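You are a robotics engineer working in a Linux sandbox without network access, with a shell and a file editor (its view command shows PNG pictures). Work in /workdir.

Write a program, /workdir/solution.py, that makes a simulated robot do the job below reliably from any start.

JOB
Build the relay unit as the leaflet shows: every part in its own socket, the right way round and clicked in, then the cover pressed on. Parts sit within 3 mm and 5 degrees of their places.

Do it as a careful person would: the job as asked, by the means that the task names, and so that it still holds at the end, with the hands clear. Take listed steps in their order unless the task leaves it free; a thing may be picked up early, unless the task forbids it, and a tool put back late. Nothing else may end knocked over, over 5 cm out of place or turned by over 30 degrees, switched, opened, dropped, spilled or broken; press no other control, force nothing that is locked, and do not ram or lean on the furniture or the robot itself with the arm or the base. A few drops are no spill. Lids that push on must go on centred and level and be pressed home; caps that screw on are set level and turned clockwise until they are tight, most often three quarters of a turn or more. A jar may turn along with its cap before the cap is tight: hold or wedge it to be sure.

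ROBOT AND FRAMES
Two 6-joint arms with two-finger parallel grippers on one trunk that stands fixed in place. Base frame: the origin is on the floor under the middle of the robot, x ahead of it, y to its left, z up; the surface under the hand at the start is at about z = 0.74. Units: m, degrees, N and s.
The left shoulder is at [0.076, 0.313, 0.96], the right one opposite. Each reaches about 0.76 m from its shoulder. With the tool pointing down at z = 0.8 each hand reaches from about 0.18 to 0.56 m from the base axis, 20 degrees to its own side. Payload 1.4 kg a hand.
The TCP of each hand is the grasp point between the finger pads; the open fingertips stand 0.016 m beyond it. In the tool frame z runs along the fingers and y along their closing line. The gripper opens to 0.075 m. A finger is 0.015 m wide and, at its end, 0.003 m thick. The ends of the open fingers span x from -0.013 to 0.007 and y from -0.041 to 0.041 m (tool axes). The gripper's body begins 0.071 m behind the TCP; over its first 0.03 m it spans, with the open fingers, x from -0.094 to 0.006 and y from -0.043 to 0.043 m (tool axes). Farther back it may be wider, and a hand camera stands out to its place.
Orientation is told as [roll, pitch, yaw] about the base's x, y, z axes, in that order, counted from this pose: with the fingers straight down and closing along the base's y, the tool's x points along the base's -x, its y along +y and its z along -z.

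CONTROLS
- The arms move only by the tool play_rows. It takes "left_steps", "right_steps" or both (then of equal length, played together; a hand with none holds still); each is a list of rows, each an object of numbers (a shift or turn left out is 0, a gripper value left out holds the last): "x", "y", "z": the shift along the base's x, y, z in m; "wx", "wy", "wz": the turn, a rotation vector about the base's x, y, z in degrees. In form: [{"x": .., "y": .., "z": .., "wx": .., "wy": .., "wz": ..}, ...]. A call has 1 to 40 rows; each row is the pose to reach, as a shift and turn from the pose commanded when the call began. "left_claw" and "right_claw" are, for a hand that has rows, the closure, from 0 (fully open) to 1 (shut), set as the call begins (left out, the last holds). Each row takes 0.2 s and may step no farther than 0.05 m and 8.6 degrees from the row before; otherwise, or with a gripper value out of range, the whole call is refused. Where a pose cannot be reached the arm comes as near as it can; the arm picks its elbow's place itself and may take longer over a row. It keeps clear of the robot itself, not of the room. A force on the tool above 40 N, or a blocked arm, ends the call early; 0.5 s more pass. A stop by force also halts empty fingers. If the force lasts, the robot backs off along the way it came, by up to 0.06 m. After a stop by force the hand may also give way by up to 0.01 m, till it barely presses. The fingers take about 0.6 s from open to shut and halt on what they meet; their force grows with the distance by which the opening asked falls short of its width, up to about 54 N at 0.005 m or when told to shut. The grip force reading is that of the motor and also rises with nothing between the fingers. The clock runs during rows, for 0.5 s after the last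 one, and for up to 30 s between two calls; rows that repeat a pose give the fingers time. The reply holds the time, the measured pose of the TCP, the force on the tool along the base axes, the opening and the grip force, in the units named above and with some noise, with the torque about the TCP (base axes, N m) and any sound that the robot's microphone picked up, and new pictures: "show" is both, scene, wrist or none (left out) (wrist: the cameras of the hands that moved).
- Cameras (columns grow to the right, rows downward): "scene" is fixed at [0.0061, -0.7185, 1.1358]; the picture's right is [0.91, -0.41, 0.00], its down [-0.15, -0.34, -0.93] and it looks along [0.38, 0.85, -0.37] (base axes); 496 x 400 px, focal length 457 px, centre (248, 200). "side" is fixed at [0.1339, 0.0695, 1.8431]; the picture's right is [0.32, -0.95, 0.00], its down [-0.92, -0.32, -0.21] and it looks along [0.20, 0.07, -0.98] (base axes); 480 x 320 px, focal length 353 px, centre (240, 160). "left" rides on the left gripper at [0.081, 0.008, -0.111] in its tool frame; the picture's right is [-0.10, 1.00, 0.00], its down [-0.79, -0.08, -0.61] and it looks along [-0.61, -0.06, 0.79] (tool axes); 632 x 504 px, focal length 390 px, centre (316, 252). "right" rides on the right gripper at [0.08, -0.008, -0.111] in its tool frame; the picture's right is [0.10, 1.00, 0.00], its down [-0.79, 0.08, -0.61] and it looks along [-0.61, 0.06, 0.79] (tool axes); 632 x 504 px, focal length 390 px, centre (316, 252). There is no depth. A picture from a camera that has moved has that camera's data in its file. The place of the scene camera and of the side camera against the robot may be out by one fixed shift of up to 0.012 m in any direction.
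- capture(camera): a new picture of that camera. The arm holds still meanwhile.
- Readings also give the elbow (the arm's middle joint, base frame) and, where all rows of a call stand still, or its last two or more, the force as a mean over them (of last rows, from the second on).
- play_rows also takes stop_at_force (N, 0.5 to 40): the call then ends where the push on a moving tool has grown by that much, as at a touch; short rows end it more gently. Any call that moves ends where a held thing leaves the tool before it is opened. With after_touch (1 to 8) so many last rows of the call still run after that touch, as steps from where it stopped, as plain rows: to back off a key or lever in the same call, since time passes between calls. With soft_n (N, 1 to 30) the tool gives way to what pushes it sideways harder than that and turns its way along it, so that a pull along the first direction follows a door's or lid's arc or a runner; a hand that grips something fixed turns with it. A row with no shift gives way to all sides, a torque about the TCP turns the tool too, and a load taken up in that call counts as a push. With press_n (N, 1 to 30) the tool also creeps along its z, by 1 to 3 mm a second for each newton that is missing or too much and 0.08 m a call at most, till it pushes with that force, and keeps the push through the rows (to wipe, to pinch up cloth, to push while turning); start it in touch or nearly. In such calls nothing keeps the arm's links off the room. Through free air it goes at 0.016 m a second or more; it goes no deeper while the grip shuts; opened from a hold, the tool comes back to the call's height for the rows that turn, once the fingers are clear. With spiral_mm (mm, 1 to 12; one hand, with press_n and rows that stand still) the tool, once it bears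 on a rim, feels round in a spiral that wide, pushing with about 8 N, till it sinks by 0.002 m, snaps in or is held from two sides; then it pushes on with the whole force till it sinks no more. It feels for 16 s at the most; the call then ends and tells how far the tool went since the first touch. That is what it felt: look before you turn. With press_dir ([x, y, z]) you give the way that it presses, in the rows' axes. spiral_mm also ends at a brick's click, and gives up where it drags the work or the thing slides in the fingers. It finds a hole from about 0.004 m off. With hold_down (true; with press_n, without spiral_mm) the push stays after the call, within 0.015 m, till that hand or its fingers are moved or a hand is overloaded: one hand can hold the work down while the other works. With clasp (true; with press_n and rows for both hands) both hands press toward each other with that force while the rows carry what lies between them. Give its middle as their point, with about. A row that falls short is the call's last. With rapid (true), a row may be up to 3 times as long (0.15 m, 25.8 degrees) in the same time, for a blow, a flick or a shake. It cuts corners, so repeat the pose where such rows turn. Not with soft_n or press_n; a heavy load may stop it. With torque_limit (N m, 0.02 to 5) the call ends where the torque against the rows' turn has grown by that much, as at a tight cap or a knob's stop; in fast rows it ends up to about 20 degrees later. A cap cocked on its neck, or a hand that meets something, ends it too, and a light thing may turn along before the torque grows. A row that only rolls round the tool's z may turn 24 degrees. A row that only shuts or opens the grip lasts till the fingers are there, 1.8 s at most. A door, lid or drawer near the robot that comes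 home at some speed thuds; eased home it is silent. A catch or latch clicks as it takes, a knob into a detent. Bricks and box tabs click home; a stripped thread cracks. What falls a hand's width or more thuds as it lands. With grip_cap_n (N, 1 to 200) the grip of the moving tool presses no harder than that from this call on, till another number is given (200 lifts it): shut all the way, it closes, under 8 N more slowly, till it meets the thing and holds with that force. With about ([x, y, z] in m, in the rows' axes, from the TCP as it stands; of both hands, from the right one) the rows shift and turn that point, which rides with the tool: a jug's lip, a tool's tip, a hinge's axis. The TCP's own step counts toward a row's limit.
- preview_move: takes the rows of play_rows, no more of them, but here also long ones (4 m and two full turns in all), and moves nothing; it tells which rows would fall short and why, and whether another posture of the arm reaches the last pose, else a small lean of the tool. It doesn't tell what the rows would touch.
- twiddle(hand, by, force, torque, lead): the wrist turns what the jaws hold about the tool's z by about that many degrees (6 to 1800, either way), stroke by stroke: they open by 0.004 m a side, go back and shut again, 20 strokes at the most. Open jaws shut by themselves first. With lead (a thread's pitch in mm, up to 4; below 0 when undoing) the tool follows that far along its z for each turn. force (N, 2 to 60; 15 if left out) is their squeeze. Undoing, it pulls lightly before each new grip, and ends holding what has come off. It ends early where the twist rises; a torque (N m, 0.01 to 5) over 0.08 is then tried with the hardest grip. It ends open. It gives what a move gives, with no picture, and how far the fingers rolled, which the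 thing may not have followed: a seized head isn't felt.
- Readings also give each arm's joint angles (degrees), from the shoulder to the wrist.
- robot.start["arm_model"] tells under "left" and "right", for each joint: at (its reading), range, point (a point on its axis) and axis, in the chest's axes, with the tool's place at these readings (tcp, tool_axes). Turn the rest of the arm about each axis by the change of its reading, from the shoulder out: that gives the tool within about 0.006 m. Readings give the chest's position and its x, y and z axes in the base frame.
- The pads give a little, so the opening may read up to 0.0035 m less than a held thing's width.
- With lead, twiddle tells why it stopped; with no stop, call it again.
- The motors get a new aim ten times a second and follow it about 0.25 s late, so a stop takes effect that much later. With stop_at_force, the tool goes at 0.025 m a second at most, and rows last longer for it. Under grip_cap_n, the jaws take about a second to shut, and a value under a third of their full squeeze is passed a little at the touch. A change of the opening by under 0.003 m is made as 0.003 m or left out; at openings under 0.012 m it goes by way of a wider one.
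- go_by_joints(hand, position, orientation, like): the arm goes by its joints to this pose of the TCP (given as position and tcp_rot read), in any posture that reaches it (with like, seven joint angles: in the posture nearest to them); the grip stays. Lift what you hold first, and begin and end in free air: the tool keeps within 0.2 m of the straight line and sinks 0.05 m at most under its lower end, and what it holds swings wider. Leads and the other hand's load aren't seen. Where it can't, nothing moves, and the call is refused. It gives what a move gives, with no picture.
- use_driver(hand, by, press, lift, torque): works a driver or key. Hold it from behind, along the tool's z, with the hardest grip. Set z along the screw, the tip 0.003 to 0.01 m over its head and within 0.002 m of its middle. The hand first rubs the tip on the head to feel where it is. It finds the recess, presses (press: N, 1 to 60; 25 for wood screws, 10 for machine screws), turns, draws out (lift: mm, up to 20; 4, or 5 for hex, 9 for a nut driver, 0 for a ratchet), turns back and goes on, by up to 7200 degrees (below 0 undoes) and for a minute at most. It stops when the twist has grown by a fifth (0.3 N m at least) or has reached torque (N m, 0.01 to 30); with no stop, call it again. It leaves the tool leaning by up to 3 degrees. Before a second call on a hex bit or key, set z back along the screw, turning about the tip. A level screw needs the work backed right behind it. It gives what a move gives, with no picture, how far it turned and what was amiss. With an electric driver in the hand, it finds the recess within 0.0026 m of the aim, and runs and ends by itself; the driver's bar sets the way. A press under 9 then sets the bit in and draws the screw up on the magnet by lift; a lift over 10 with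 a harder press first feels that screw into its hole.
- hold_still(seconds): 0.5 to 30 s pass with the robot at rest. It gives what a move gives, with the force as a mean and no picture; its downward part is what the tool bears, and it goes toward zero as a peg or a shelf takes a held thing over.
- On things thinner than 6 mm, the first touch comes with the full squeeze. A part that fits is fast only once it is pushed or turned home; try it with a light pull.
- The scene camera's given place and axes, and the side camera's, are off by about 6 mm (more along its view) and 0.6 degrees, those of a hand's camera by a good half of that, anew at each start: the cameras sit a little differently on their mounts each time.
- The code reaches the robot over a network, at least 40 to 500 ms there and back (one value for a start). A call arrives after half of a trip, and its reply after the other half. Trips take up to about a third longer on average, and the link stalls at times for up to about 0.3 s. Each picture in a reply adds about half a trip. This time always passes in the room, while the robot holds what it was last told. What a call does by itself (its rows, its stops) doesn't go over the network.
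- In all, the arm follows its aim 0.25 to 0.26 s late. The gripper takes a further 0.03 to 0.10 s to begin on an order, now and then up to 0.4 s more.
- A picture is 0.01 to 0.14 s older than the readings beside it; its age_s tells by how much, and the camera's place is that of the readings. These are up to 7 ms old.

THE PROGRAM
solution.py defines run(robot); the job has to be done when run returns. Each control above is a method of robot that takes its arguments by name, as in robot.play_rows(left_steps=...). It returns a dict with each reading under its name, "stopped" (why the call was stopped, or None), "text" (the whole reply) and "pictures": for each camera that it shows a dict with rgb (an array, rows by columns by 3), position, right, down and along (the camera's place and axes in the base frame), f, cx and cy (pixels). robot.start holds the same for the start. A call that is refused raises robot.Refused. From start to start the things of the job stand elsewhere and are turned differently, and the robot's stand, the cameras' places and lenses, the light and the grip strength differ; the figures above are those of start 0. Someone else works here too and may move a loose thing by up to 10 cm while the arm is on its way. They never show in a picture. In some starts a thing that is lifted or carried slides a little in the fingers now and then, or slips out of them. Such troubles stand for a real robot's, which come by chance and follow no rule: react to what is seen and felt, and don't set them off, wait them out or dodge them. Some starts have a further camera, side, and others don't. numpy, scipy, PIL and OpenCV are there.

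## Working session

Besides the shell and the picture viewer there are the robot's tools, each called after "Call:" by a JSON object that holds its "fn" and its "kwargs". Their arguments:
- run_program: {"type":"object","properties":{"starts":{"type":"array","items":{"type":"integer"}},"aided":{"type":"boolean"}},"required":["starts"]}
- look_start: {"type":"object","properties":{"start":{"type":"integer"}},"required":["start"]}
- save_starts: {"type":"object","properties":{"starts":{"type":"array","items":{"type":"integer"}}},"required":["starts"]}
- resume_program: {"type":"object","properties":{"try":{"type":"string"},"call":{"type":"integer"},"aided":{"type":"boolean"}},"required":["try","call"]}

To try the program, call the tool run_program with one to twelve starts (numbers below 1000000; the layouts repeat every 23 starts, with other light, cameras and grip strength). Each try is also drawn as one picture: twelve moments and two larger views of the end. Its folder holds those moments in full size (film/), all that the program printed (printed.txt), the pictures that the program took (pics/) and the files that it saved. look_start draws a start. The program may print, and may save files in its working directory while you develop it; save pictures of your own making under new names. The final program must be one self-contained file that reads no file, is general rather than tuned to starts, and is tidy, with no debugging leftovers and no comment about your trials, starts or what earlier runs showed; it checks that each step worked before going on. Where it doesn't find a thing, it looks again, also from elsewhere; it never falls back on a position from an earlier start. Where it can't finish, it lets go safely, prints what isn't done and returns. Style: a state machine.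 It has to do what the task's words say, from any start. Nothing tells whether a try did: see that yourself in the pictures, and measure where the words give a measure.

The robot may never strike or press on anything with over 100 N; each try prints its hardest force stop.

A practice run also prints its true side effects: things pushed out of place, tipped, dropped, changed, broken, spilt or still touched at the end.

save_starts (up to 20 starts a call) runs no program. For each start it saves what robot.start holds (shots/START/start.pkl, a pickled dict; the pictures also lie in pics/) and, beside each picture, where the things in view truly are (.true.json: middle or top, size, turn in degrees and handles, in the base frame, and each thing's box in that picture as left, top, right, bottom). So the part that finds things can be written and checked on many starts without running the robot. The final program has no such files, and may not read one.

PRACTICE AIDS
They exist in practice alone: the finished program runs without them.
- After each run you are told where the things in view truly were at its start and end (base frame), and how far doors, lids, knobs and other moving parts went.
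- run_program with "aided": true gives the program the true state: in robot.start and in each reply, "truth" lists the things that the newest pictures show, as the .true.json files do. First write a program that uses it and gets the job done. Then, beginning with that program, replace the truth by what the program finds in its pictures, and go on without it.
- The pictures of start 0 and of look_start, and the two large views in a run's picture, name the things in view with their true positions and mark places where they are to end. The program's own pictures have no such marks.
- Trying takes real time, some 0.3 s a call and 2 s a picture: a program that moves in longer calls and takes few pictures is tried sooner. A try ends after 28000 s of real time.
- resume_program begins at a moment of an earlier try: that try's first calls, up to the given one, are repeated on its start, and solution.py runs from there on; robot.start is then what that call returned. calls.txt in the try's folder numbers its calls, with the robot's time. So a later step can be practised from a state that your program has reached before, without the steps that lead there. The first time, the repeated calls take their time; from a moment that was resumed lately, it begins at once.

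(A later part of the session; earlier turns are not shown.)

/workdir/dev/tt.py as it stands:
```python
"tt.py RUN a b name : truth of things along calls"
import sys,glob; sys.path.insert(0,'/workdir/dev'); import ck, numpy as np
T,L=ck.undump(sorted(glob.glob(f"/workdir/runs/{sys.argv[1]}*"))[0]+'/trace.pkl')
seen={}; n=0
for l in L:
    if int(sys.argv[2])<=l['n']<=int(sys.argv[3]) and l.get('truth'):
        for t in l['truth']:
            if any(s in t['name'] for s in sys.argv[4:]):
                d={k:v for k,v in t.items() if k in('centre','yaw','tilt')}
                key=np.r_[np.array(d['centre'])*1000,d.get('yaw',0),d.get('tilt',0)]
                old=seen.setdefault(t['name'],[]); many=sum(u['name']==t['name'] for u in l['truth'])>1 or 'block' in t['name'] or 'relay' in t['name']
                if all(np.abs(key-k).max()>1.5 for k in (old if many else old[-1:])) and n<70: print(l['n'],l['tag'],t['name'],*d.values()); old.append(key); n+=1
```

```bash
cd /workdir; cat src/h_scene.py; python dev/tt.py 035_start7 1 1330 radio; python dev/tt.py 035_start8 1 420 "orange" | awk '$2!~/insert|push|hand_over|release|set_down/'
```

```text
from g_parts import *

# ----------------------------------------------------------------------------- what is where


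FURNITURE = [box(3000, 3000, TABLE - 200, TABLE), box(360, 890, 835, 920, 4), box(90, 90, 895, 1000, 60, 300),
             box(90, 90, 895, 1000, 60, -300)]


def turned(kind, pose, rot):
    """A thing's pose after a turn about its middle."""
    middle = carry(pose, kind.shape.middle)
    return frame(rot, middle - rot @ middle) @ pose


def levelled(kind, pose, stands):
    """The nearest pose in which a thing lies flat, in one of some ways."""
    up = max((pose[:3, :3] @ RESTING[stand][2, :3] for stand in stands), key=lambda up: up[2])
    return turned(kind, pose, turn(unit(np.cross(up, UP)) * math.acos(min(1, up[2]))))


class Thing:
    def __init__(self, kind, pose):
        self.kind, self.pose = kind, pose
        self.in_hand = False

    @property
    def middle(self):
        return carry(self.pose, self.kind.shape.middle)

    def solids(self):
        return [solid.at(self.pose) for solid in self.kind.solids]


class Part(Thing):
    """A small part, with all the guesses that may still explain it."""

    def __init__(self, guesses):
        super().__init__(None, None)
        self.settle(guesses)

    def settle(self, guesses):
        self.guesses = []
        for guess in sorted(guesses, key=lambda guess: -guess.score):
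            if all(not guess.same(other) for other in self.guesses):
                self.guesses.append(guess)
        best = self.guesses[0]
        self.guesses = [guess for guess in self.guesses[:6] if guess.score > best.score - 900]
        self.kind, self.pose = best.kind, best.pose
        self.lead = min([best.score - guess.score for guess in self.guesses[1:]], default=900)
        self.mistakable = any(guess.kind is not best.kind and guess.score > best.score - 200 for guess in self.guesses)
        self.plausible = best.quality > 0.6 and best.latest > (230 if best.kind is SINK else 0)


def balance(view):
    """Set a view's colour gain from the mat in it; tell whether it showed enough of the mat."""
    colours = view.smooth[::4, ::4][view.free()[::4, ::4] > 0]
    red, green, blue = colours.T
    colours = colours[(blue > 1.08 * red) & (blue < 1.7 * red) & (green > 100)]
    if len(colours) > 1500:
        gain = np.median(colours, 0) / MAT
        view.gain = gain / math.sqrt(gain.mean())
    return len(colours) > 1500


class Scene:
    """The fixtures on the bench and the loose things, as far as they are known."""

    TRAYS = ((LEFT_TRAY, 70, 283), (RIGHT_TRAY, 65, -278))

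    def __init__(self):
        self.calibration = Calibration()
        self.fixtures, self.things, self.last_seen, self.mat = {}, [], {}, None
        self.kinds = SMALL_KINDS

    def everything(self, but=()):
        return [thing for thing in [*self.fixtures.values(), *self.things] if thing not in but]

    def shapes(self, but=()):
        return [(thing.kind.shape, thing.pose) for thing in self.everything(but)]

    def solids(self, but=()):
        return [solid for thing in self.everything(but) for solid in thing.solids()]

    def forget(self, thing):
        self.last_seen[thing.kind.colour or thing.kind] = thing.middle
        self.things = [other for other in self.things if other is not thing]

    def expect(self, kinds):
        """Note which kinds are still loose; a part that was taken for any other gets its next best guess."""
        self.kinds = [kind for kind in SMALL_KINDS if kind in kinds]
        for part in [thing for thing in self.things if thing.kind.small and thing.kind not in kinds]:
            guesses = [guess for guess in part.guesses if guess.kind in kinds]
            if guesses:
                part.settle(guesses)
            else:
                self.forget(part)

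    def floors(self, points):
        """Height of what a part would lie on at each point."""
        heights = np.arange(TABLE + 60, TABLE - 0.1, -0.5)
        lines = (points[:, None] * (1, 1, 0) + heights[:, None] * UP).reshape(-1, 1, 3)
        solids = FURNITURE[:1] + self.solids([thing for thing in self.things if thing.kind.small])
        return heights[(clearance(lines, 0.0, solids, 1.0).reshape(len(points), -1) < 0.01).argmax(1)]

    def floor(self, point):
        return self.floors(point[None])[0]

    def place_views(self, views):
        for view in views:
            view.tool = self.calibration.true_pose(view.hand, view.joints)
            view.pose = view.tool @ inverse(view.mount)

    def recalibrate(self, views):
        self.calibration.solve()
        self.place_views(views)
        for name, pose in self.calibration.marks.items():
            self.fixtures[name].pose = pose

    def sight(self, view, name, mm, tries):
        """Find a fixture in a view, if enough of it is there, and note it for the calibration."""
        fixture = self.fixtures[name]
        shape, pose = fixture.kind.shape, fixture.pose
        if self.calibration.has_seen(name, view) or share_seen(view, shape, pose) < 0.55:
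            return
        fit = fit_widely(shape, pose, view, mm, mm / 4, 0.8, tries)
        if fit.quality > (0.77 if fixture.kind is NEST else 0.7) and fit.count > 100:
            self.calibration.sight(name, view, fit)

    def add_fixture(self, kind, pose):
        self.calibration.add_mark(kind.name, pose)
        self.fixtures[kind.name] = Thing(kind, self.calibration.marks[kind.name])

    def find_nest(self, views, hand):
        """Find the nest in one hand's views and get a first calibration of that arm from it."""
        own, known = [view for view in views if view.hand == hand], self.fixtures.get("nest")
        near, radius = (known.pose[:3, 3], 70) if known else ((480, 40, TABLE), 200)
        hints = [(*search_mosaic(mosaic([view]), NEST.shape, near, radius, range(-106, -73, 4)), view) for view in own]
        for pose, _, view in sorted(hints, key=lambda hint: -hint[1])[:8]:
            fit = fit_widely(NEST.shape, pose, view, 8, 2, 0.8, 8)
            if fit.quality > 0.77 and share_seen(view, NEST.shape, fit.pose) > 0.5:
                if not known:
                    self.add_fixture(NEST, fit.pose)
                self.calibration.sight("nest", view, fit)
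                self.recalibrate(views)
                for other in own:
                    self.sight(other, "nest", 4, 3)
                    self.recalibrate(views)
                return True
        return False

    def find_fixtures(self, views):
        """Find the trays, the board's rest, the leaflet and the mat's outline, and calibrate on them."""
        nest, plan = self.fixtures["nest"].pose, mosaic(views)
        for kind, x, y in self.TRAYS:
            pose, score = search_mosaic(plan, kind.shape, (nest[0, 3] + x, nest[1, 3] + y, TABLE), 80, range(-120, -59, 3))
            if score > 0.45:
                self.add_fixture(kind, pose)
        for view in views:
            for name in self.calibration.marks:
                self.sight(view, name, 3, 2)
            self.recalibrate(views)
        self.find_rest(views)
        plan = mosaic(views, TABLE)
        leaflet = find_leaflet(plan, nest)
        if leaflet is None:
            leaflet = shift(nest[0, 3] + 185, nest[1, 3], TABLE) @ spin(2, -90)
        self.fixtures["leaflet"] = Thing(LEAFLET, leaflet)
        grey, u, v = grey_and_tint(plan.smooth)
        level, a, b = grey_and_tint(MAT)
        matte = (np.hypot(u / grey - a / level, v / grey - b / level) < 0.07) & (grey > 0.7 * level) & plan.covered
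        self.mat = cv2.convexHull(plan.ground(largest_patch(matte, 5), TABLE)[:, :2].astype(np.float32))

    def find_rest(self, views):
        near = carry(shift(*self.fixtures["nest"].pose[:2, 3]), (-129, 277, TABLE))
        pose, score = search_mosaic(mosaic(views), REST.shape, near, 80, range(-120, -59, 3))
        if score > 0.35:
            self.fixtures["rest"] = Thing(REST, pose)

    def replace(self, kind, pose):
        """Note where the only thing of a kind now is (None: unknown)."""
        self.things = [thing for thing in self.things if thing.kind is not kind]
        if pose is not None:
            self.things.append(Thing(kind, pose))
            return self.things[-1]

    def find_board(self, views):
        plan = mosaic(views, TABLE + 16)
        patch = largest_patch(cv2.blur(greenness(plan.smooth), (11, 11)) > 6, 15)
        if len(patch) > 500:
            near = plan.ground(patch.mean(0), TABLE + 16)
            pose, _ = search_mosaic(plan, BOARD.shape, near, 50, range(0, 360, 5), greenness)
            for view in sorted(views, key=lambda view: -share_seen(view, BOARD.shape, pose))[:4]:
                for way in (pose, pose @ spin(2, 180)):
                    fit = fit_widely(BOARD.shape, way, view, 6, 4, 0.8, 5)
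                    if fit.quality > 0.75:
                        return self.replace(BOARD, fit.pose)
        return self.replace(BOARD, None)

    def find_cover(self, views):
        """Look for two thin dark lines side by side."""
        others = self.shapes([thing for thing in self.things if thing.kind is COVER])
        best = Fit(None, None, 0.72, [])
        for pose in strip_pairs(views, others, self.mat):
            for view in sorted(views, key=lambda view: -strips_shown(view, pose))[:2]:
                fit = fit_pose(COVER.shape, pose, [view], (10, 5, 3, 2), pose, stiffness((8, 4, 1.5), (0.5, 0.5, 4)), blind=2)
                if fit.quality > best.quality and fit.count > 40:
                    best = fit
            if best.quality > 0.8:
                break
        return self.replace(COVER, best.pose)

    def on_mat(self, point):
        """How far inside the mat's outline a point lies."""
        return cv2.pointPolygonTest(self.mat, (float(point[0]), float(point[1])), True)

    def blobs(self, view, but=()):
        """Patches of a part's colour that no known thing explains, as (area, colour, point on the bench)."""
        small = view.shrunk(2)
        paints = expected_paints(small, self.shapes(but), (0, 0, *small.size))
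        rgb, names = small.smooth / small.gain, list(PAINT)
        hidden = widen((paints == -2) | (paints == names.index("paper")), 3)
        masks = {}
        for colour in ("orange", "blue", "red", "yellow", "green"):
            similar = np.nonzero(likeness(list(PAINT.values()), colour) > 0.02)[0]
            masks[colour] = (likeness(rgb, colour) > 0.55) & ~widen(np.isin(paints, similar), 3) & ~hidden
        grey = cv2.cvtColor(view.smooth, cv2.COLOR_RGB2GRAY)
        ripple = cv2.resize(np.abs(grey - cv2.GaussianBlur(grey, (0, 0), 1.5)), paints.shape[::-1], interpolation=cv2.INTER_AREA)
        hidden |= widen(np.isin(paints, [names.index("frame"), names.index("finger")]), 2)
        plain = ~widen(np.any(list(masks.values()), 0) | hidden, 2) & ~widen(cv2.Laplacian(paints.astype(np.float32), -1) != 0, 1)
        masks["fin"] = cv2.blur(((ripple > 3) & plain & (likeness(rgb, "metal") > 0.3)).astype(np.float32), (7, 7)) > 0.5
        found = []
        for colour, mask in masks.items():
            _, _, stats, centres = cv2.connectedComponentsWithStats(cv2.morphologyEx(mask.astype(np.uint8), cv2.MORPH_CLOSE, None))
            for (*_, pixels), centre in zip(stats[1:], centres[1:]):
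                point = small.ground(centre, TABLE + 10)
                distance = np.linalg.norm(point - view.pose[:3, 3])
                area = pixels * (carry(inverse(view.pose), point)[2] / small.focal) ** 2
                if 35 < area < 2500 and pixels > 8 and distance < 650 and self.on_mat(point) > (5 if colour == "fin" else -15):
                    found.append((area, colour, point))
        return found

    def evidence(self, view, middle, radius, but):
        return Evidence(view, middle, radius, self.shapes(but))

    def identify(self, view, colour, point, closely, but=()):
        """The guesses that may explain a patch of colour."""
        kinds = [kind for kind in self.kinds if kind.colour == colour or (kind.colour, colour) == ("orange", "yellow")]
        if not kinds:
            return []
        pixel = view.project(point)
        floor = self.floor(view.ground(pixel, self.floor(point) + 8))
        evidence = self.evidence(view, view.ground(pixel, floor + 8), max(kind.radius for kind in kinds), but)
        if not evidence.valid or evidence.shown < 0.9 or (colour == "fin" and evidence.odd > 0.15):
            return []
        guesses = []
        for kind in kinds:
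            for pose in lying_poses(kind, evidence, floor, closely):
                guess = Guess(kind, pose, about_middle(kind, pose, (8, 8, 3), (8, 8, 15)))
                guesses.append(guess.follow(view, evidence, 0.1, False))
        return guesses

    def find_parts(self, view, centre, radius, closely):
        """Add the parts that a view shows round a point and that aren't known yet."""
        tried = []
        while True:
            blobs = [(area, colour, point) for area, colour, point in self.blobs(view)
                     if np.linalg.norm((point - centre)[:2]) < radius
                     and all(colour != old or np.linalg.norm(point - place) > 10 for old, place in tried)]
            if not blobs:
                return
            _, colour, point = max(blobs, key=lambda blob: blob[0] * (0.05 if blob[1] == "fin" else 1))
            tried.append((colour, point))
            guesses = self.identify(view, colour, point, closely)
            if guesses:
                part = Part(guesses)
                if part.plausible and all(np.linalg.norm(part.middle - other.middle) > 9 for other in self.things):
                    self.rest(part, view)
                    self.things.append(part)

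    def review(self, part, view):
        """Weigh a part's guesses by one more view, along with new ones if they fit it badly."""
        evidence = self.evidence(view, part.middle, part.kind.radius, [part])
        if evidence.valid:
            earlier, middle = part.guesses[0].score, part.middle
            part.settle([guess.follow(view, evidence, 1.5, True) for guess in part.guesses])
            if part.guesses[0].quality < 0.8:
                fresh = self.identify(view, part.kind.colour, middle, True, [part])
                for guess in fresh:
                    guess.score += earlier - 60
                part.settle(part.guesses + fresh)
            self.rest(part, view)

    def in_sight(self, thing, view):
        """Whether no other known thing stands between a camera and a thing."""
        line = thing.middle + unit(view.pose[:3, 3] - thing.middle) * np.linspace(6, 120, 40)[:, None]
        return clearance(line[None], 0.0, self.solids([thing]), 5.0)[0] > 1.5

    def refresh(self, view):
        """Forget the loose parts that a view ought to show and doesn't, or that were doubtful, and add those that are new."""
        for thing in [thing for thing in self.things if thing.kind.small and not thing.in_hand]:
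            if np.linalg.norm(thing.middle - view.pose[:3, 3]) < 330 and self.in_sight(thing, view):
                evidence = self.evidence(view, thing.middle, thing.kind.radius, [thing])
                if evidence.valid and evidence.shown > 0.9:
                    score, pose = evidence.slide(thing.kind.shape, thing.pose)
                    if score < -150 or apart(pose, thing.pose)[0] > 6 or thing.guesses[0].score < 200:
                        trace("gone", view, thing.kind.shape, thing.pose, score)  # dev
                        self.forget(thing)
        self.find_parts(view, view.pose[:3, 3], 300, False)

    def rest(self, thing, view):
        """Lay a thing flat, if it nearly lies so, and move a part along a view's ray toward what it must lie on."""
        flat = levelled(thing.kind, thing.pose, thing.kind.stands)
        if apart(flat, thing.pose)[1] < (6 if thing.kind.small else 1.5):
            thing.pose = flat
        if thing.kind.small and thing.pose[2, 2] < 0.95:
            points, ray = carry(thing.pose, thing.kind.skin), thing.middle - view.pose[:3, 3]
            lowest = points[:, 2].min()
            rise = min(self.floors(points[points[:, 2] < lowest + 2]) - lowest, key=lambda rise: abs(rise - 1))
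            height_doubt = ray[2] * np.linalg.norm(ray) / (500 * thing.kind.radius)
            if -2.5 < rise < 4:
                thing.pose = shift(*ray * rise / ray[2] * height_doubt ** 2 / (height_doubt ** 2 + 1.4)) @ thing.pose
1 survey radio module [0.662, 0.527, 0.748] 53.0 0
1 survey orange relay [0.439, 0.442, 0.746] -68.0 90
1 survey orange relay [0.714, 0.319, 0.746] -8.0 90
116 pick orange relay [0.492, 0.469, 0.746] -68.0 90
132 pick orange relay [0.739, 0.303, 0.746] -4.0 90
145 drag orange relay [0.645, 0.325, 0.746] 174.0 90
146 drag orange relay [0.639, 0.327, 0.746] 171.0 90
147 drag orange relay [0.641, 0.327, 0.746] -49.0 90
148 drag orange relay [0.64, 0.327, 0.746] -11.0 90
161 pick orange relay [0.642, 0.329, 0.747] -165.0 90
162 pick orange relay [0.633, 0.329, 0.767] -8.0 90
180 pick orange relay [0.384, -0.137, 0.746] -106.0 90
181 pick orange relay [0.381, -0.138, 0.771] 32.0 89
```

```bash
cd /workdir; ls; wc -l src/*.py; cat src/k_rig.py
```

```text
dev
log.txt
old
pics
runs
shots
solution.py
src
start0
tools
view
   114 src/a_base.py
   151 src/b_shape.py
   245 src/c_models.py
   267 src/d_fit.py
   151 src/e_arm.py
   135 src/f_bench.py
   179 src/g_parts.py
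   322 src/h_scene.py
   208 src/i_reach.py
   355 src/j_plan.py
   176 src/k_rig.py
   164 src/l_hand.py
   411 src/m_job.py
  2878 total
from j_plan import *

# ----------------------------------------------------------------------------- the robot's controls

STRAY_THINGS = box(3000, 3000, TABLE - 200, TABLE + 32)


class Trouble(Exception):
    """A move or a check did not go as it should."""


def camera_pose(picture):
    along = unit(picture["along"])
    right = unit(np.cross(picture["down"], along))
    return frame(np.c_[right, np.cross(along, right), along], 1000 * np.array(picture["position"]))


def between(start, goal, mm, degrees=4.0):
    """Poses along the straight line to a goal, so far apart at most."""
    count = math.ceil(max(*np.divide(apart(start, goal), (mm, degrees)), 1))
    return [blend(start, goal, (i + 1) / count) for i in range(count)]


class Rig:
    """Moves the arms to true poses and takes pictures."""

    def __init__(self, robot, scene):
        self.robot, self.scene = robot, scene
        self.arms = {name: Arm(name, scene.calibration) for name in SIDE}
        self.clicks = 0
        self.note(robot.start)
        for arm in self.arms.values():
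            arm.aim = arm.reading
            self.find_mount(arm, robot.start["pictures"][arm.name])

    def other(self, arm):
        return self.arms[OTHER[arm.name]]

    def note(self, reply):
        for name, arm in self.arms.items():
            roll, pitch, yaw = reply[name + "_tcp_rot"]
            turned = spin(2, yaw) @ spin(1, pitch) @ spin(0, roll) @ spin(1, 180)
            arm.reading = shift(*1000 * np.array(reply[name + "_position"])) @ turned
            arm.opening = 1000 * reply[name + "_opening"]
            arm.force = np.array(reply[name + "_contact_force"])
            if arm.held:
                arm.held.pose = arm.tool @ inverse(arm.grasp.pose)

    @staticmethod
    def find_mount(arm, picture):
        """Find where the camera truly sits, from its view of the open fingers."""
        nominal = inverse(camera_pose(picture)) @ arm.reading
        view = View(picture, np.eye(4))
        view.blockers = [(PALM, nominal)]
        fits = [fit_pose(fingers_shape(OPEN), nominal @ shift(x, y), [view], (14, 7, 3, 2), nominal, stiffness(3, 0.3), blind=0)
                for x, y in itertools.product((-3, 0, 3), repeat=2)]
        arm.mount = max(fits, key=lambda fit: fit.quality).pose

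    def look(self, arm):
        picture = self.robot.capture(camera=arm.name)["pictures"][arm.name]
        view = View(picture, None)
        view.hand, view.mount, view.joints = arm.name, arm.mount, joints_for(arm.name, arm.reading)
        view.blockers = [(fingers_shape(round(2 * arm.opening) / 2), arm.mount), (PALM, arm.mount)]
        self.scene.place_views([view])
        view.number = self.robot.n  # dev
        if balance(view):
            arm.gain = view.gain
        view.gain = arm.gain
        return view

    def play(self, arm, aims, **options):
        """Play rows through poses, given as readings; return why they ended early, if they did."""
        rows = []
        for aim in sum((between(a, b, 48, 8.3) for a, b in zip([arm.aim, *aims], aims)), []):
            step = np.r_[(aim[:3, 3] - arm.aim[:3, 3]) / 1000, np.degrees(turn_of(aim[:3, :3] @ arm.aim[:3, :3].T))]
            rows.append(dict(zip(("x", "y", "z", "wx", "wy", "wz"), step.tolist())))
        try:
            reply = self.robot.play_rows(**{arm.name + "_steps": rows}, **options)
        except self.robot.Refused as refusal:
            raise Trouble(f"a move was refused: {refusal}") from refusal
        self.note(reply)
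        self.clicks += any(sound in reply["text"] for sound in ("snap", "click"))
        stopped = reply["stopped"] or ("out of reach" if "out of reach" in reply["text"] else None)
        arm.aim = arm.reading if stopped else aims[-1]
        return stopped

    def follow(self, arm, poses, learn=0.6):
        """Move through true poses; a share of what the arm falls short by is made up for in the next move."""
        aims = [self.scene.calibration.reading_for(arm.name, pose) for pose in poses]
        aims.append(aims[-1])
        for first in range(0, len(aims), 24):
            stopped = self.play(arm, aims[first:first + 24])
            if stopped:
                raise Trouble(f"the {arm.name} arm was stopped: {stopped}")
        arm.aim = blend(arm.aim, arm.reading, learn)

    def line(self, arm, goal, mm=12.0, learn=0.6):
        """Move straight to a pose, by so many mm a row."""
        self.follow(arm, between(arm.tool, goal, mm), learn)

    def approach(self, arm, goal, back):
        """Come to a pose slowly from behind it, so that the joints' friction leaves the same error each time."""
        behind = moved(goal, 14 * back)
        self.follow(arm, between(arm.tool, behind, 12) + between(behind, goal, 3), 0.8)

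    @staticmethod
    def bent(arm, reading, point, newtons):
        """The joint angles to aim at so that a point in the tool's frame pushes down: the joints are springs."""
        joints = joints_for(arm.name, reading)
        levers = (step_map(shift(*point)) @ jacobian(links(arm.name, joints)))[:3] / 1000
        bend = np.degrees(np.degrees(-newtons * reading[2, :3] @ levers) / JOINT_STIFFNESS)
        return joints + bend * min(1, 165 / (apart(reading, links(arm.name, joints + bend)[-1])[0] + 1e-9))

    def lean(self, arm, point, newtons):
        """Push down at a point where the hand bears on something."""
        start, goal = joints_for(arm.name, arm.aim), self.bent(arm, arm.reading, carry(inverse(arm.tool), point), newtons)
        distance, degrees = apart(arm.aim, links(arm.name, goal)[-1])
        count = math.ceil(max(distance / 14, degrees / 2.5, 2))
        shares = np.minimum(1, np.arange(1, count + 3) / count)[:, None]
        self.play(arm, list(links(arm.name, start + shares * (goal - start))[-1]))

    def rake(self, arm, start, pull, newtons):
        """Draw the fingertips from a pose along the bench while they push down, and make up for what they lag behind."""
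        first, done, more = arm.tool, np.zeros(3), pull
        for _ in range(2):
            poses = [moved(start, done)] * 2 + between(moved(start, done), moved(start, done + more), 7)
            readings = [self.scene.calibration.reading_for(arm.name, pose) for pose in poses + poses[-1:]]
            self.play(arm, [links(arm.name, self.bent(arm, reading, TIP, newtons))[-1] for reading in readings])
            lag = (pull + carry(first, TIP) - carry(arm.tool, TIP)) @ unit(pull)
            done, more = done + more, unit(pull) * np.clip(lag, 1, 25)
        self.lean(arm, carry(arm.tool, TIP), 0)

    def set_opening(self, arm, opening):
        arm.shut = opening == 0
        self.play(arm, [arm.aim], **{arm.name + "_claw": float(1 - opening / OPEN)})

    def route(self, arm, goal):
        """Poses along a free way to a goal, or None; an empty hand that might be in the way goes home first."""
        other, start, leaflet = self.other(arm), arm.tool, self.scene.fixtures.get("leaflet")
        if not other.held and apart(other.tool, other.home)[0] > 30 and not np.allclose(goal, arm.home):
            self.travel(other, other.home)
        groups = [FURNITURE, self.scene.solids([arm.held, leaflet]), leaflet.solids() if leaflet else [], [STRAY_THINGS]]
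        raised = [shift(z=height) @ pose for height in (40, 90) for pose in (start, goal)]
        middle = shift(270, SIDE[arm.name] * 180, TABLE + 200) @ spin(2, SIDE[arm.name] * -30) @ spin(1, 180)
        drawn_in = moved(start, 50 * UP + 110 * unit((shoulder(arm.name) - start[:3, 3]) * (1, 1, 0)))
        detours = ([], raised[:2], raised[2:], [middle], [drawn_in], [arm.home], [raised[0], arm.home, raised[1]])
        for (wanted, count), stops in itertools.product(((22, 4), (10, 4), (3, 3)), detours):
            poses = [start, *stops, goal]
            ways = (arm.way(a, b, groups[:count], other, wanted) for a, b in zip(poses, poses[1:]))
            legs = list(itertools.takewhile(bool, ways))
            if len(legs) > len(stops):
                return sum(legs, [])
        return None

    def travel(self, arm, goal):
        poses = self.route(arm, goal)
        if poses is None:
            raise Trouble(f"the {arm.name} arm found no free way")
        self.follow(arm, poses)

    def view_of(self, point, distance, earlier=()):
        """Look at a point with the free hand that sees it best."""
        options = []
        for arm in (arm for arm in self.arms.values() if not arm.held):
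            other = self.other(arm)
            solids = FURNITURE + self.scene.solids() + [solid.at(other.tool) for solid in BODY if other.held]
            poses, costs = arm.viewpoints(point, distance, solids, earlier)
            if other.held and len(poses):
                costs += tight(arm.room_to(other, poses), 35)
            options += [(costs[i], arm, poses[i]) for i in np.argsort(costs)[:3] if np.isfinite(costs[i])]
        for _, arm, pose in sorted(options, key=lambda option: option[0]):
            poses = self.route(arm, pose)
            if poses:
                self.follow(arm, poses)
                return self.look(arm)
        raise Trouble("no hand can see the spot")
```

```bash
cd /workdir; cat src/m_job.py
```

```text
from l_hand import *

# ----------------------------------------------------------------------------- the job

BOARD_SEAT, COVER_SEAT = shift(z=23.8), shift(z=0.2)
PATIENCE = 70
# How far beyond its seat, as the camera sees it, a thing is aimed after each push that fails.
BIASES = (0.0, 0.0, 1.5, -1.5, 3.0, -3.0)
# Direction from the shoulder, reach, height over the bench and outward lean of the hand for each survey picture.
SURVEY = [(25, 260, 220, 0), (-5, 260, 220, 0), (-45, 260, 220, 0), (-30, 420, 190, 8), (-5, 420, 190, 8),
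          (15, 420, 190, 8), (10, 260, 220, 0)]


class Step:
    """One line of the leaflet: a kind of thing and its seat, which for the board is in the nest and else on the board."""

    def __init__(self, kind, place):
        self.kind, self.place = kind, place
        self.failures, self.bias = [], np.zeros(3)
        self.troubles = self.misses = self.detours = 0


def leaflet_steps():
    return ([Step(BOARD, BOARD_SEAT)]
            + [Step(RELAYS[colour], shift(x, 0, 1.2)) for colour, x in zip(RELAY_COLOURS, COLUMNS)]
            + [Step(FUSES[colour], shift(x, 39, 1.2)) for colour, x in zip(FUSE_COLOURS, COLUMNS)]
            + [Step(BLOCK, shift(x, -42, 1.2)) for x in COLUMNS]
            + [Step(SINK, shift(0, -41, 1.2)), Step(RADIO, shift(0, 39, 1.2)), Step(COVER, COVER_SEAT)])


class Job:
    """A state machine: each state is a method that returns the next one."""

    def __init__(self, robot):
        self.scene = Scene()
        self.rig = Hands(robot, self.scene)
        self.arms = self.rig.arms
        self.steps, self.patience = leaflet_steps(), PATIENCE
        self.base = self.thing = self.plan = self.origin = None

    def work(self):
        state = self.survey
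        while state and self.patience > -20:
            self.patience -= 1
            try:
                state = state()
            except (Trouble, ValueError) as trouble:
                print(f"{state.__name__}: {trouble}")
                state = self.recover
        print("Not done: " + ", ".join(step.kind.name for step in self.steps) if self.steps else "The relay unit is built.")

    # ---- helpers

    @property
    def step(self):
        return self.steps[0]

    @property
    def seat(self):
        return moved(self.base.pose @ self.step.place, self.step.bias)

    @property
    def holder(self):
        return next((arm for arm in self.arms.values() if arm.held), None)

    def misfit(self, thing):
        """How far a thing's foot is beside its seat at the worst corner, and how high over it."""
        corners = np.array([(x, y, 0) for x in (-1, 1) for y in (-1, 1)]) * (thing.kind.shape.high - thing.kind.shape.low) / 2
        misses = [carry(inverse(self.seat @ twin) @ thing.pose, corners) - corners for twin in thing.kind.twins]
        return min((np.abs(miss[:, :2]).max(), miss[:, 2].mean()) for miss in misses)

    def candidates(self):
        return [thing for thing in self.scene.things if thing.kind is self.step.kind]

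    def planner(self, thing, care=1.0):
        return Planner(self.scene, self.arms, thing, self.seat, self.step.failures, care)

    def fit_base(self, view):
        self.rig.fit_thing(self.base, view, 2.0, 0.5, 0.65)
        if self.step.kind is not BOARD:
            self.scene.fixtures["nest"].pose = self.base.pose @ inverse(BOARD_SEAT)

    def sight_seat(self, arm):
        """Find the held thing and its seat in one picture; the board hides its seat from the hand that holds it."""
        view = self.rig.look(arm)
        self.rig.fit_held(arm, view, 0.7, 2.0)
        self.fit_base(self.rig.side_view(arm, self.thing) if self.step.kind is BOARD else view)

    def lift(self, arm, by):
        self.rig.line(arm, arm.within_reach(moved(arm.tool, by)), 7)

    # ---- states

    def survey(self):
        views = []
        for arm in (self.arms["right"], self.arms["left"]):
            self.rig.set_opening(arm, 0)
            for azimuth, reach, height, tilt in SURVEY:
                foot = shift(*shoulder(arm.name)[:2], TABLE + height) @ spin(2, azimuth * SIDE[arm.name])
                self.rig.travel(arm, foot @ shift(reach) @ spin(1, 180 - tilt))
                views.append(self.rig.look(arm))
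        if not all(self.scene.find_nest(views, name) for name in SIDE):
            raise Trouble("the nest was not found")
        self.scene.find_fixtures(views)
        self.scene.find_board(views)
        self.scene.find_cover(views)
        for radius, view in itertools.product((250, 450), sorted(views, key=lambda view: view.pose[2, 3])):
            self.scene.find_parts(view, view.pose[:3, 3], radius, False)
        self.base = self.scene.fixtures["nest"]
        return self.choose

    def choose(self):
        if not self.steps or self.patience < 0:
            return self.finish
        things = self.candidates()
        if not things:
            return self.search

        def effort(thing):
            planner = self.planner(thing)
            return min(planner.plan(planner.picks(thing.pose)).cost, 30) + 30 * (thing.kind.small and thing.mistakable)

        self.thing = min(things, key=effort) if len(things) > 1 else things[0]
        return self.inspect

    def inspect(self):
        """Look at the chosen thing from near by, until it is clear how it lies."""
        thing, scene = self.thing, self.scene
        view = self.rig.view_of(thing.middle, 170 if thing.kind.small else 280)
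        for other in scene.things:
            if other is thing or (other.kind.colour == thing.kind.colour and np.linalg.norm(other.middle - thing.middle) < 20):
                scene.forget(other)
        if not thing.kind.small:
            self.rig.fit_thing(thing, view, 4, 3)
            scene.rest(thing, view)
            scene.things.append(thing)
            return self.pick
        scene.find_parts(view, thing.middle, 25, True)
        found = [part for part in scene.things if np.linalg.norm(part.middle - thing.middle) < 25 and part.kind is thing.kind]
        scene.refresh(view)
        if not found:
            return self.choose
        self.thing = part = min(found, key=lambda part: np.linalg.norm(part.middle - thing.middle))
        eyes = [view.pose[:3, 3]]
        trace("first", view, part.kind.shape, part.pose, part.lead, part.guesses[0].quality)  # dev
        say("first", part.lead, part.guesses[0].quality, part.pose[2, :3], part.middle)  # dev
        while len(eyes) < 4 and (part.lead < 200 or part.guesses[0].quality < 0.8):
            view = self.rig.view_of(part.middle, 170, eyes)
            eyes.append(view.pose[:3, 3])
            scene.review(part, view)
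            trace("review", view, part.kind.shape, part.pose, part.lead, part.guesses[0].quality)  # dev
            say("review", part.lead, part.guesses[0].quality, part.pose[2, :3])  # dev
        return self.pick if part.plausible and part.kind is thing.kind else self.choose

    def pick(self):
        thing, rig, planner = self.thing, self.rig, self.planner(self.thing)
        plan, twist, lying = planner.plan(planner.picks(thing.pose)), np.eye(4), None
        excess = plan.cost - 10 * self.step.detours
        if thing.kind.small and excess > planner.least_cost() + planner.DETOUR:
            rough = planner.rough_pick(thing.pose)
            if rough.cost < excess:
                plan, twist, lying = rough, inverse(thing.pose) @ rough.pose, thing.pose
                self.step.detours += 1
        if not plan.arm:
            return self.drag
        arm, grasp = plan.arm, plan.grasp
        goal = thing.pose @ twist @ grasp.pose
        back = way_out(goal)
        say("plan", arm.name, plan.state, plan.cost, "tilt", 180 - slant(goal), "grasp", grasp.cost, grasp.width, apart(twist, np.eye(4))[1])  # dev

        def locate():
            view = rig.look(arm)
            rig.fit_thing(thing, view, (2, 2, 1), (1.5, 1.5, 3))
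            self.scene.rest(thing, view)
            return thing.pose @ twist @ grasp.pose

        rig.set_opening(arm, planner.pick_costs(arm, thing.pose @ twist, grasp[None], lying)[1][0])
        height = 14 if thing.kind.small else 24
        rig.travel(arm, moved(goal, (height + 16) * back))
        goal = rig.close_in(arm, locate(), locate, back, height, 1.0)
        low = gripper_points(goal[None], arm.opening)[0, :, 2].min() - carry(thing.pose, thing.kind.skin)[:, 2].min()
        touch_down = 2.5 * (low < 1.5)
        rig.line(arm, shift(z=-touch_down) @ goal, 3, 0.0 if touch_down else 0.8)
        for _ in range(2):
            say("down", carry(arm.tool, TIP) - carry(goal, TIP), touch_down)  # dev
            if touch_down or np.linalg.norm(carry(arm.tool, TIP) - carry(goal, TIP)) < 1.6:
                break
            rig.approach(arm, goal, back)
        self.origin = thing.pose = thing.pose @ twist
        rig.take(arm, thing, grasp)
        self.lift(arm, 30 * back)
        return self.hold

    def drag(self):
        """Rake a part that can't be taken where it lies to a better place."""
        thing, rig = self.thing, self.rig
        plan = self.planner(thing).drag(thing.pose) if thing.kind.small else None
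        if plan is None:
            raise Trouble(f"there is no way to take the {thing.kind.name}")
        arm, goal, pull = plan
        offset = goal[:3, 3] - thing.middle
        above = UP * (carry(thing.pose, thing.kind.skin)[:, 2].max() + 6 - carry(goal, TIP)[2])
        say("drag", arm.name, "tilt", 180 - slant(goal), pull, carry(goal, TIP) - thing.middle, arm.angles(goal))  # dev

        def locate():
            view = rig.look(arm)
            rig.fit_thing(thing, view, (2, 2, 1), (1.5, 1.5, 3))
            self.scene.rest(thing, view)
            return frame(goal[:3, :3], thing.middle + offset)

        rig.set_opening(arm, 0)
        rig.travel(arm, moved(goal, above + 18 * UP))
        start = locate()
        for _ in range(2):
            rig.line(arm, moved(start, above), 4, 0.8)
        rig.line(arm, start, 4, 0.0)
        self.step.failures.append((arm.name, start))
        rig.rake(arm, start, pull, 1.5 if above[2] > 10 else 4.0)
        say("dragged", arm.force, carry(arm.tool, TIP) - carry(start, TIP))  # dev
        thing.pose = moved(thing.pose, 0.8 * (carry(arm.tool, TIP) - carry(start, TIP)) * (1, 1, 0))
        self.lift(arm, 35 * UP)
        return self.choose

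    def hold(self):
        """See how the thing sits in the fingers, and decide what to do with it."""
        arm = self.holder
        quality = self.rig.fit_held(arm, self.rig.look(arm), 2.0, 6.0)
        if self.thing.kind.small and (quality < 0.55 or arm.opening > arm.grasp.width + 0.7):
            return self.put_aside
        self.plan = self.planner(self.thing, 0.2).plan([(arm, arm.grasp[None], np.zeros(1))])
        say("plan", arm.name, self.plan.state, self.plan.cost)  # dev
        if not self.plan.arm or self.patience < 0:
            return self.put_aside
        return {"insert": self.insert, "hand over": self.hand_over, "set down": self.set_down}[self.plan.state]

    def hand_over(self):
        thing, rig, plan = self.thing, self.rig, self.plan
        giver, taker, offset = plan.arm, rig.other(plan.arm), np.eye(4)

        def locate():
            nonlocal offset
            offset = rig.fit_meeting(giver, taker, offset)
            thing.pose = inverse(offset) @ thing.pose
            return thing.pose @ plan.taker.pose

        rig.travel(giver, plan.pose @ giver.grasp.pose)
        goal = thing.pose @ plan.taker.pose
        back = -goal[:3, 2]
        rig.set_opening(taker, plan.taker.opened(9))
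        rig.travel(taker, moved(goal, 50 * back))
        goal = locate()
        for height, tolerance in ((22, 1.0), (0, 1.0)):
            goal = rig.close_in(taker, goal, locate, back, height, tolerance)
        rig.take(taker, thing, plan.taker)
        rig.let_go(giver, 8)
        rig.line(giver, giver.tool @ shift(z=-50), 8)
        rig.travel(giver, giver.home)
        return self.hold

    def set_down(self):
        rig, plan, arm = self.rig, self.plan, self.plan.arm
        back = way_out(plan.pose @ arm.grasp.pose)
        rig.travel(arm, moved(plan.pose @ arm.grasp.pose, 30 * UP))
        rig.fit_held(arm, rig.look(arm), 1.0, 3.0)
        rig.approach(arm, moved(plan.pose @ arm.grasp.pose, 10 * UP), UP)
        rig.line(arm, moved(plan.pose @ arm.grasp.pose, -3 * UP), 3, 0.0)
        rig.let_go(arm, 14)
        self.lift(arm, 35 * back)
        return self.choose

    def insert(self):
        """Lower the held thing onto its seat, until it stands in the middle of it."""
        thing, rig, arm, kind = self.thing, self.rig, self.plan.arm, self.thing.kind
        twin = min(kind.twins, key=lambda twin: apart(self.seat @ twin, self.plan.pose)[1])

        def locate():
            self.sight_seat(arm)
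            return self.seat @ twin @ arm.grasp.pose

        rig.travel(arm, moved(self.seat @ twin @ arm.grasp.pose, (kind.depth + 22) * UP))
        if kind is BOARD:
            rig.view_of(self.seat[:3, 3], 230)
        goal = locate()
        for attempt in range(5):
            goal = rig.close_in(arm, goal, locate, UP, kind.depth + 6, 0.6)
            rig.line(arm, moved(goal, -2 * UP), 3, 0.0)
            goal = locate()
            beside, height = self.misfit(thing)
            say("lowered", step_to(self.seat @ twin, thing.pose) / STEP_UNITS, beside, arm.force, rig.clicks)  # dev
            tolerance = (0.9 if kind.small else 2.0) + 0.2 * attempt
            if rig.clicks or beside < tolerance + 2 * (height < kind.depth - 2.5):
                return self.push
        raise Trouble(f"the {kind.name} did not find its seat")

    def push(self):
        """Press the thing in, lightly at first and harder only if it has found its way."""
        thing, rig, arm, step = self.thing, self.rig, self.plan.arm, self.step
        rig.lean(arm, thing.pose[:3, 3], 9)
        self.sight_seat(arm)
        beside, height = self.misfit(thing)
        say("leant", step_to(self.seat, thing.pose) / STEP_UNITS, arm.force)  # dev
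        found = beside < 4 and height < thing.kind.catch + 2.7
        for newtons in (17, 23, 29):
            if found and thing.kind is not BOARD and (not rig.clicks or thing.kind is COVER):
                rig.lean(arm, thing.pose[:3, 3], newtons)
                say("pushed", newtons, arm.force, rig.clicks)  # dev
        if rig.clicks or (found and thing.kind is BOARD):
            return self.release
        rig.lean(arm, thing.pose[:3, 3], 0)
        step.misses += 1
        step.bias = BIASES[step.misses % len(BIASES)] * unit((thing.middle - (arm.tool @ inverse(arm.mount))[:3, 3]) * (1, 1, 0))
        if step.misses % 2 == 0:
            raise Trouble(f"the {thing.kind.name} did not go in")
        self.lift(arm, 22 * UP)
        return self.hold

    def release(self):
        """Let go of the seated thing, which is now a piece of the unit; the board, which doesn't click, is looked at."""
        thing, rig, arm = self.thing, self.rig, self.plan.arm
        rig.clicks = 0
        rig.lean(arm, thing.pose[:3, 3], 0)
        rig.let_go(arm, 6)
        if thing.kind is BOARD:
            self.lift(arm, 30 * UP)
            self.fit_base(rig.side_view(arm, thing))
            self.step.bias = np.zeros(3)
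            say("seated", step_to(self.seat, thing.pose) / STEP_UNITS)  # dev
            if max(self.misfit(thing)) > 2.2:
                raise Trouble("the board does not lie in the nest")
            self.base = thing
        else:
            self.base.kind = self.base.kind.joined(thing.kind, self.step.place)
            self.scene.things.remove(thing)
        self.steps, self.patience = self.steps[1:], PATIENCE
        self.scene.expect([step.kind for step in self.steps])
        if thing.kind is not BOARD:
            self.lift(arm, 30 * UP)
        return self.choose

    def search(self):
        """Look for the present step's thing: where it was last, at the parts of its colour, and then all over the mat."""
        kind, scene = self.step.kind, self.scene
        last = scene.last_seen.get(kind.colour or kind, scene.fixtures["nest"].middle)
        alike = [thing for thing in scene.things if kind.small and thing.kind.colour == kind.colour]
        grid = [np.array((x, y, TABLE)) for x in range(270, 800, 130) for y in range(-480, 601, 180) if scene.on_mat((x, y)) > 0]
        spots = [last, last] + [thing.middle for thing in alike] + sorted(grid, key=lambda spot: np.linalg.norm(spot - last))
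        views = []
        for spot in (np.r_[spot[:2], TABLE] for spot in spots):
            try:
                views.append(self.rig.view_of(spot, 230 if kind.small else 330, [view.pose[:3, 3] for view in views[-1:]]))
            except Trouble:
                continue
            for thing in [thing for thing in alike if np.linalg.norm(thing.middle - spot) < 30]:
                scene.forget(thing)
            if kind.small:
                scene.find_parts(views[-1], spot, 110, True)
            else:
                (scene.find_board if kind is BOARD else scene.find_cover)(views[-3:])
            scene.refresh(views[-1])
            if self.candidates():
                return self.choose
        self.patience -= PATIENCE // 4
        raise Trouble(f"no {kind.name} is in sight")

    def recover(self):
        """Get the hands clear after a trouble, and go on from what they hold."""
        rig = self.rig
        if self.holder and rig.clicks:
            return self.release
        for arm in self.arms.values():
            if arm.held and arm.opening < max(arm.grasp.width - 4.5, 0.6):
                self.scene.forget(arm.held)
                arm.held = None
            if not arm.held and arm.shut and arm.opening > 0.6:
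                rig.set_opening(arm, min(OPEN, arm.opening + 10))
            if arm.tool[2, 3] < TABLE + 90:
                if self.steps:
                    self.step.failures.append((arm.name, arm.tool))
                rig.lean(arm, arm.tool[:3, 3], 0)
                self.lift(arm, 35 * UP + (15 * (arm.tool[0, 3] < 350), 0, 0))
        if self.holder:
            self.step.troubles += 1
            return self.hold if self.step.troubles % 3 else self.put_aside
        if self.base is None:
            self.patience -= PATIENCE // 3
            return self.survey if self.patience > 0 else self.finish
        return self.choose

    def put_aside(self):
        """Lay the held thing down: a part on a free spot, however it sits in the fingers, a big thing where it was."""
        rig, thing, arm = self.rig, self.thing, self.holder
        if not thing.kind.small:
            self.plan = Plan(0, arm, arm.grasp, "set down", self.origin)
            return self.set_down
        spot = min(self.planner(thing).free_spots(), key=lambda spot: abs(np.linalg.norm(spot - shoulder(arm.name)) - 440))
        x, y, _ = spot - shoulder(arm.name)
        goal = shift(*spot) @ spin(2, math.degrees(math.atan2(y, x))) @ spin(1, 180) @ shift(*-TIP)
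        rig.travel(arm, moved(goal, 55 * UP))
        rig.line(arm, moved(goal, -6 * UP), 5, 0.0)
        rig.let_go(arm, 20)
        self.lift(arm, 45 * UP)
        self.scene.forget(thing)
        return self.choose

    def finish(self):
        for arm in self.arms.values():
            self.rig.travel(arm, arm.home)


def run(robot):
    Job(robot).work()
```

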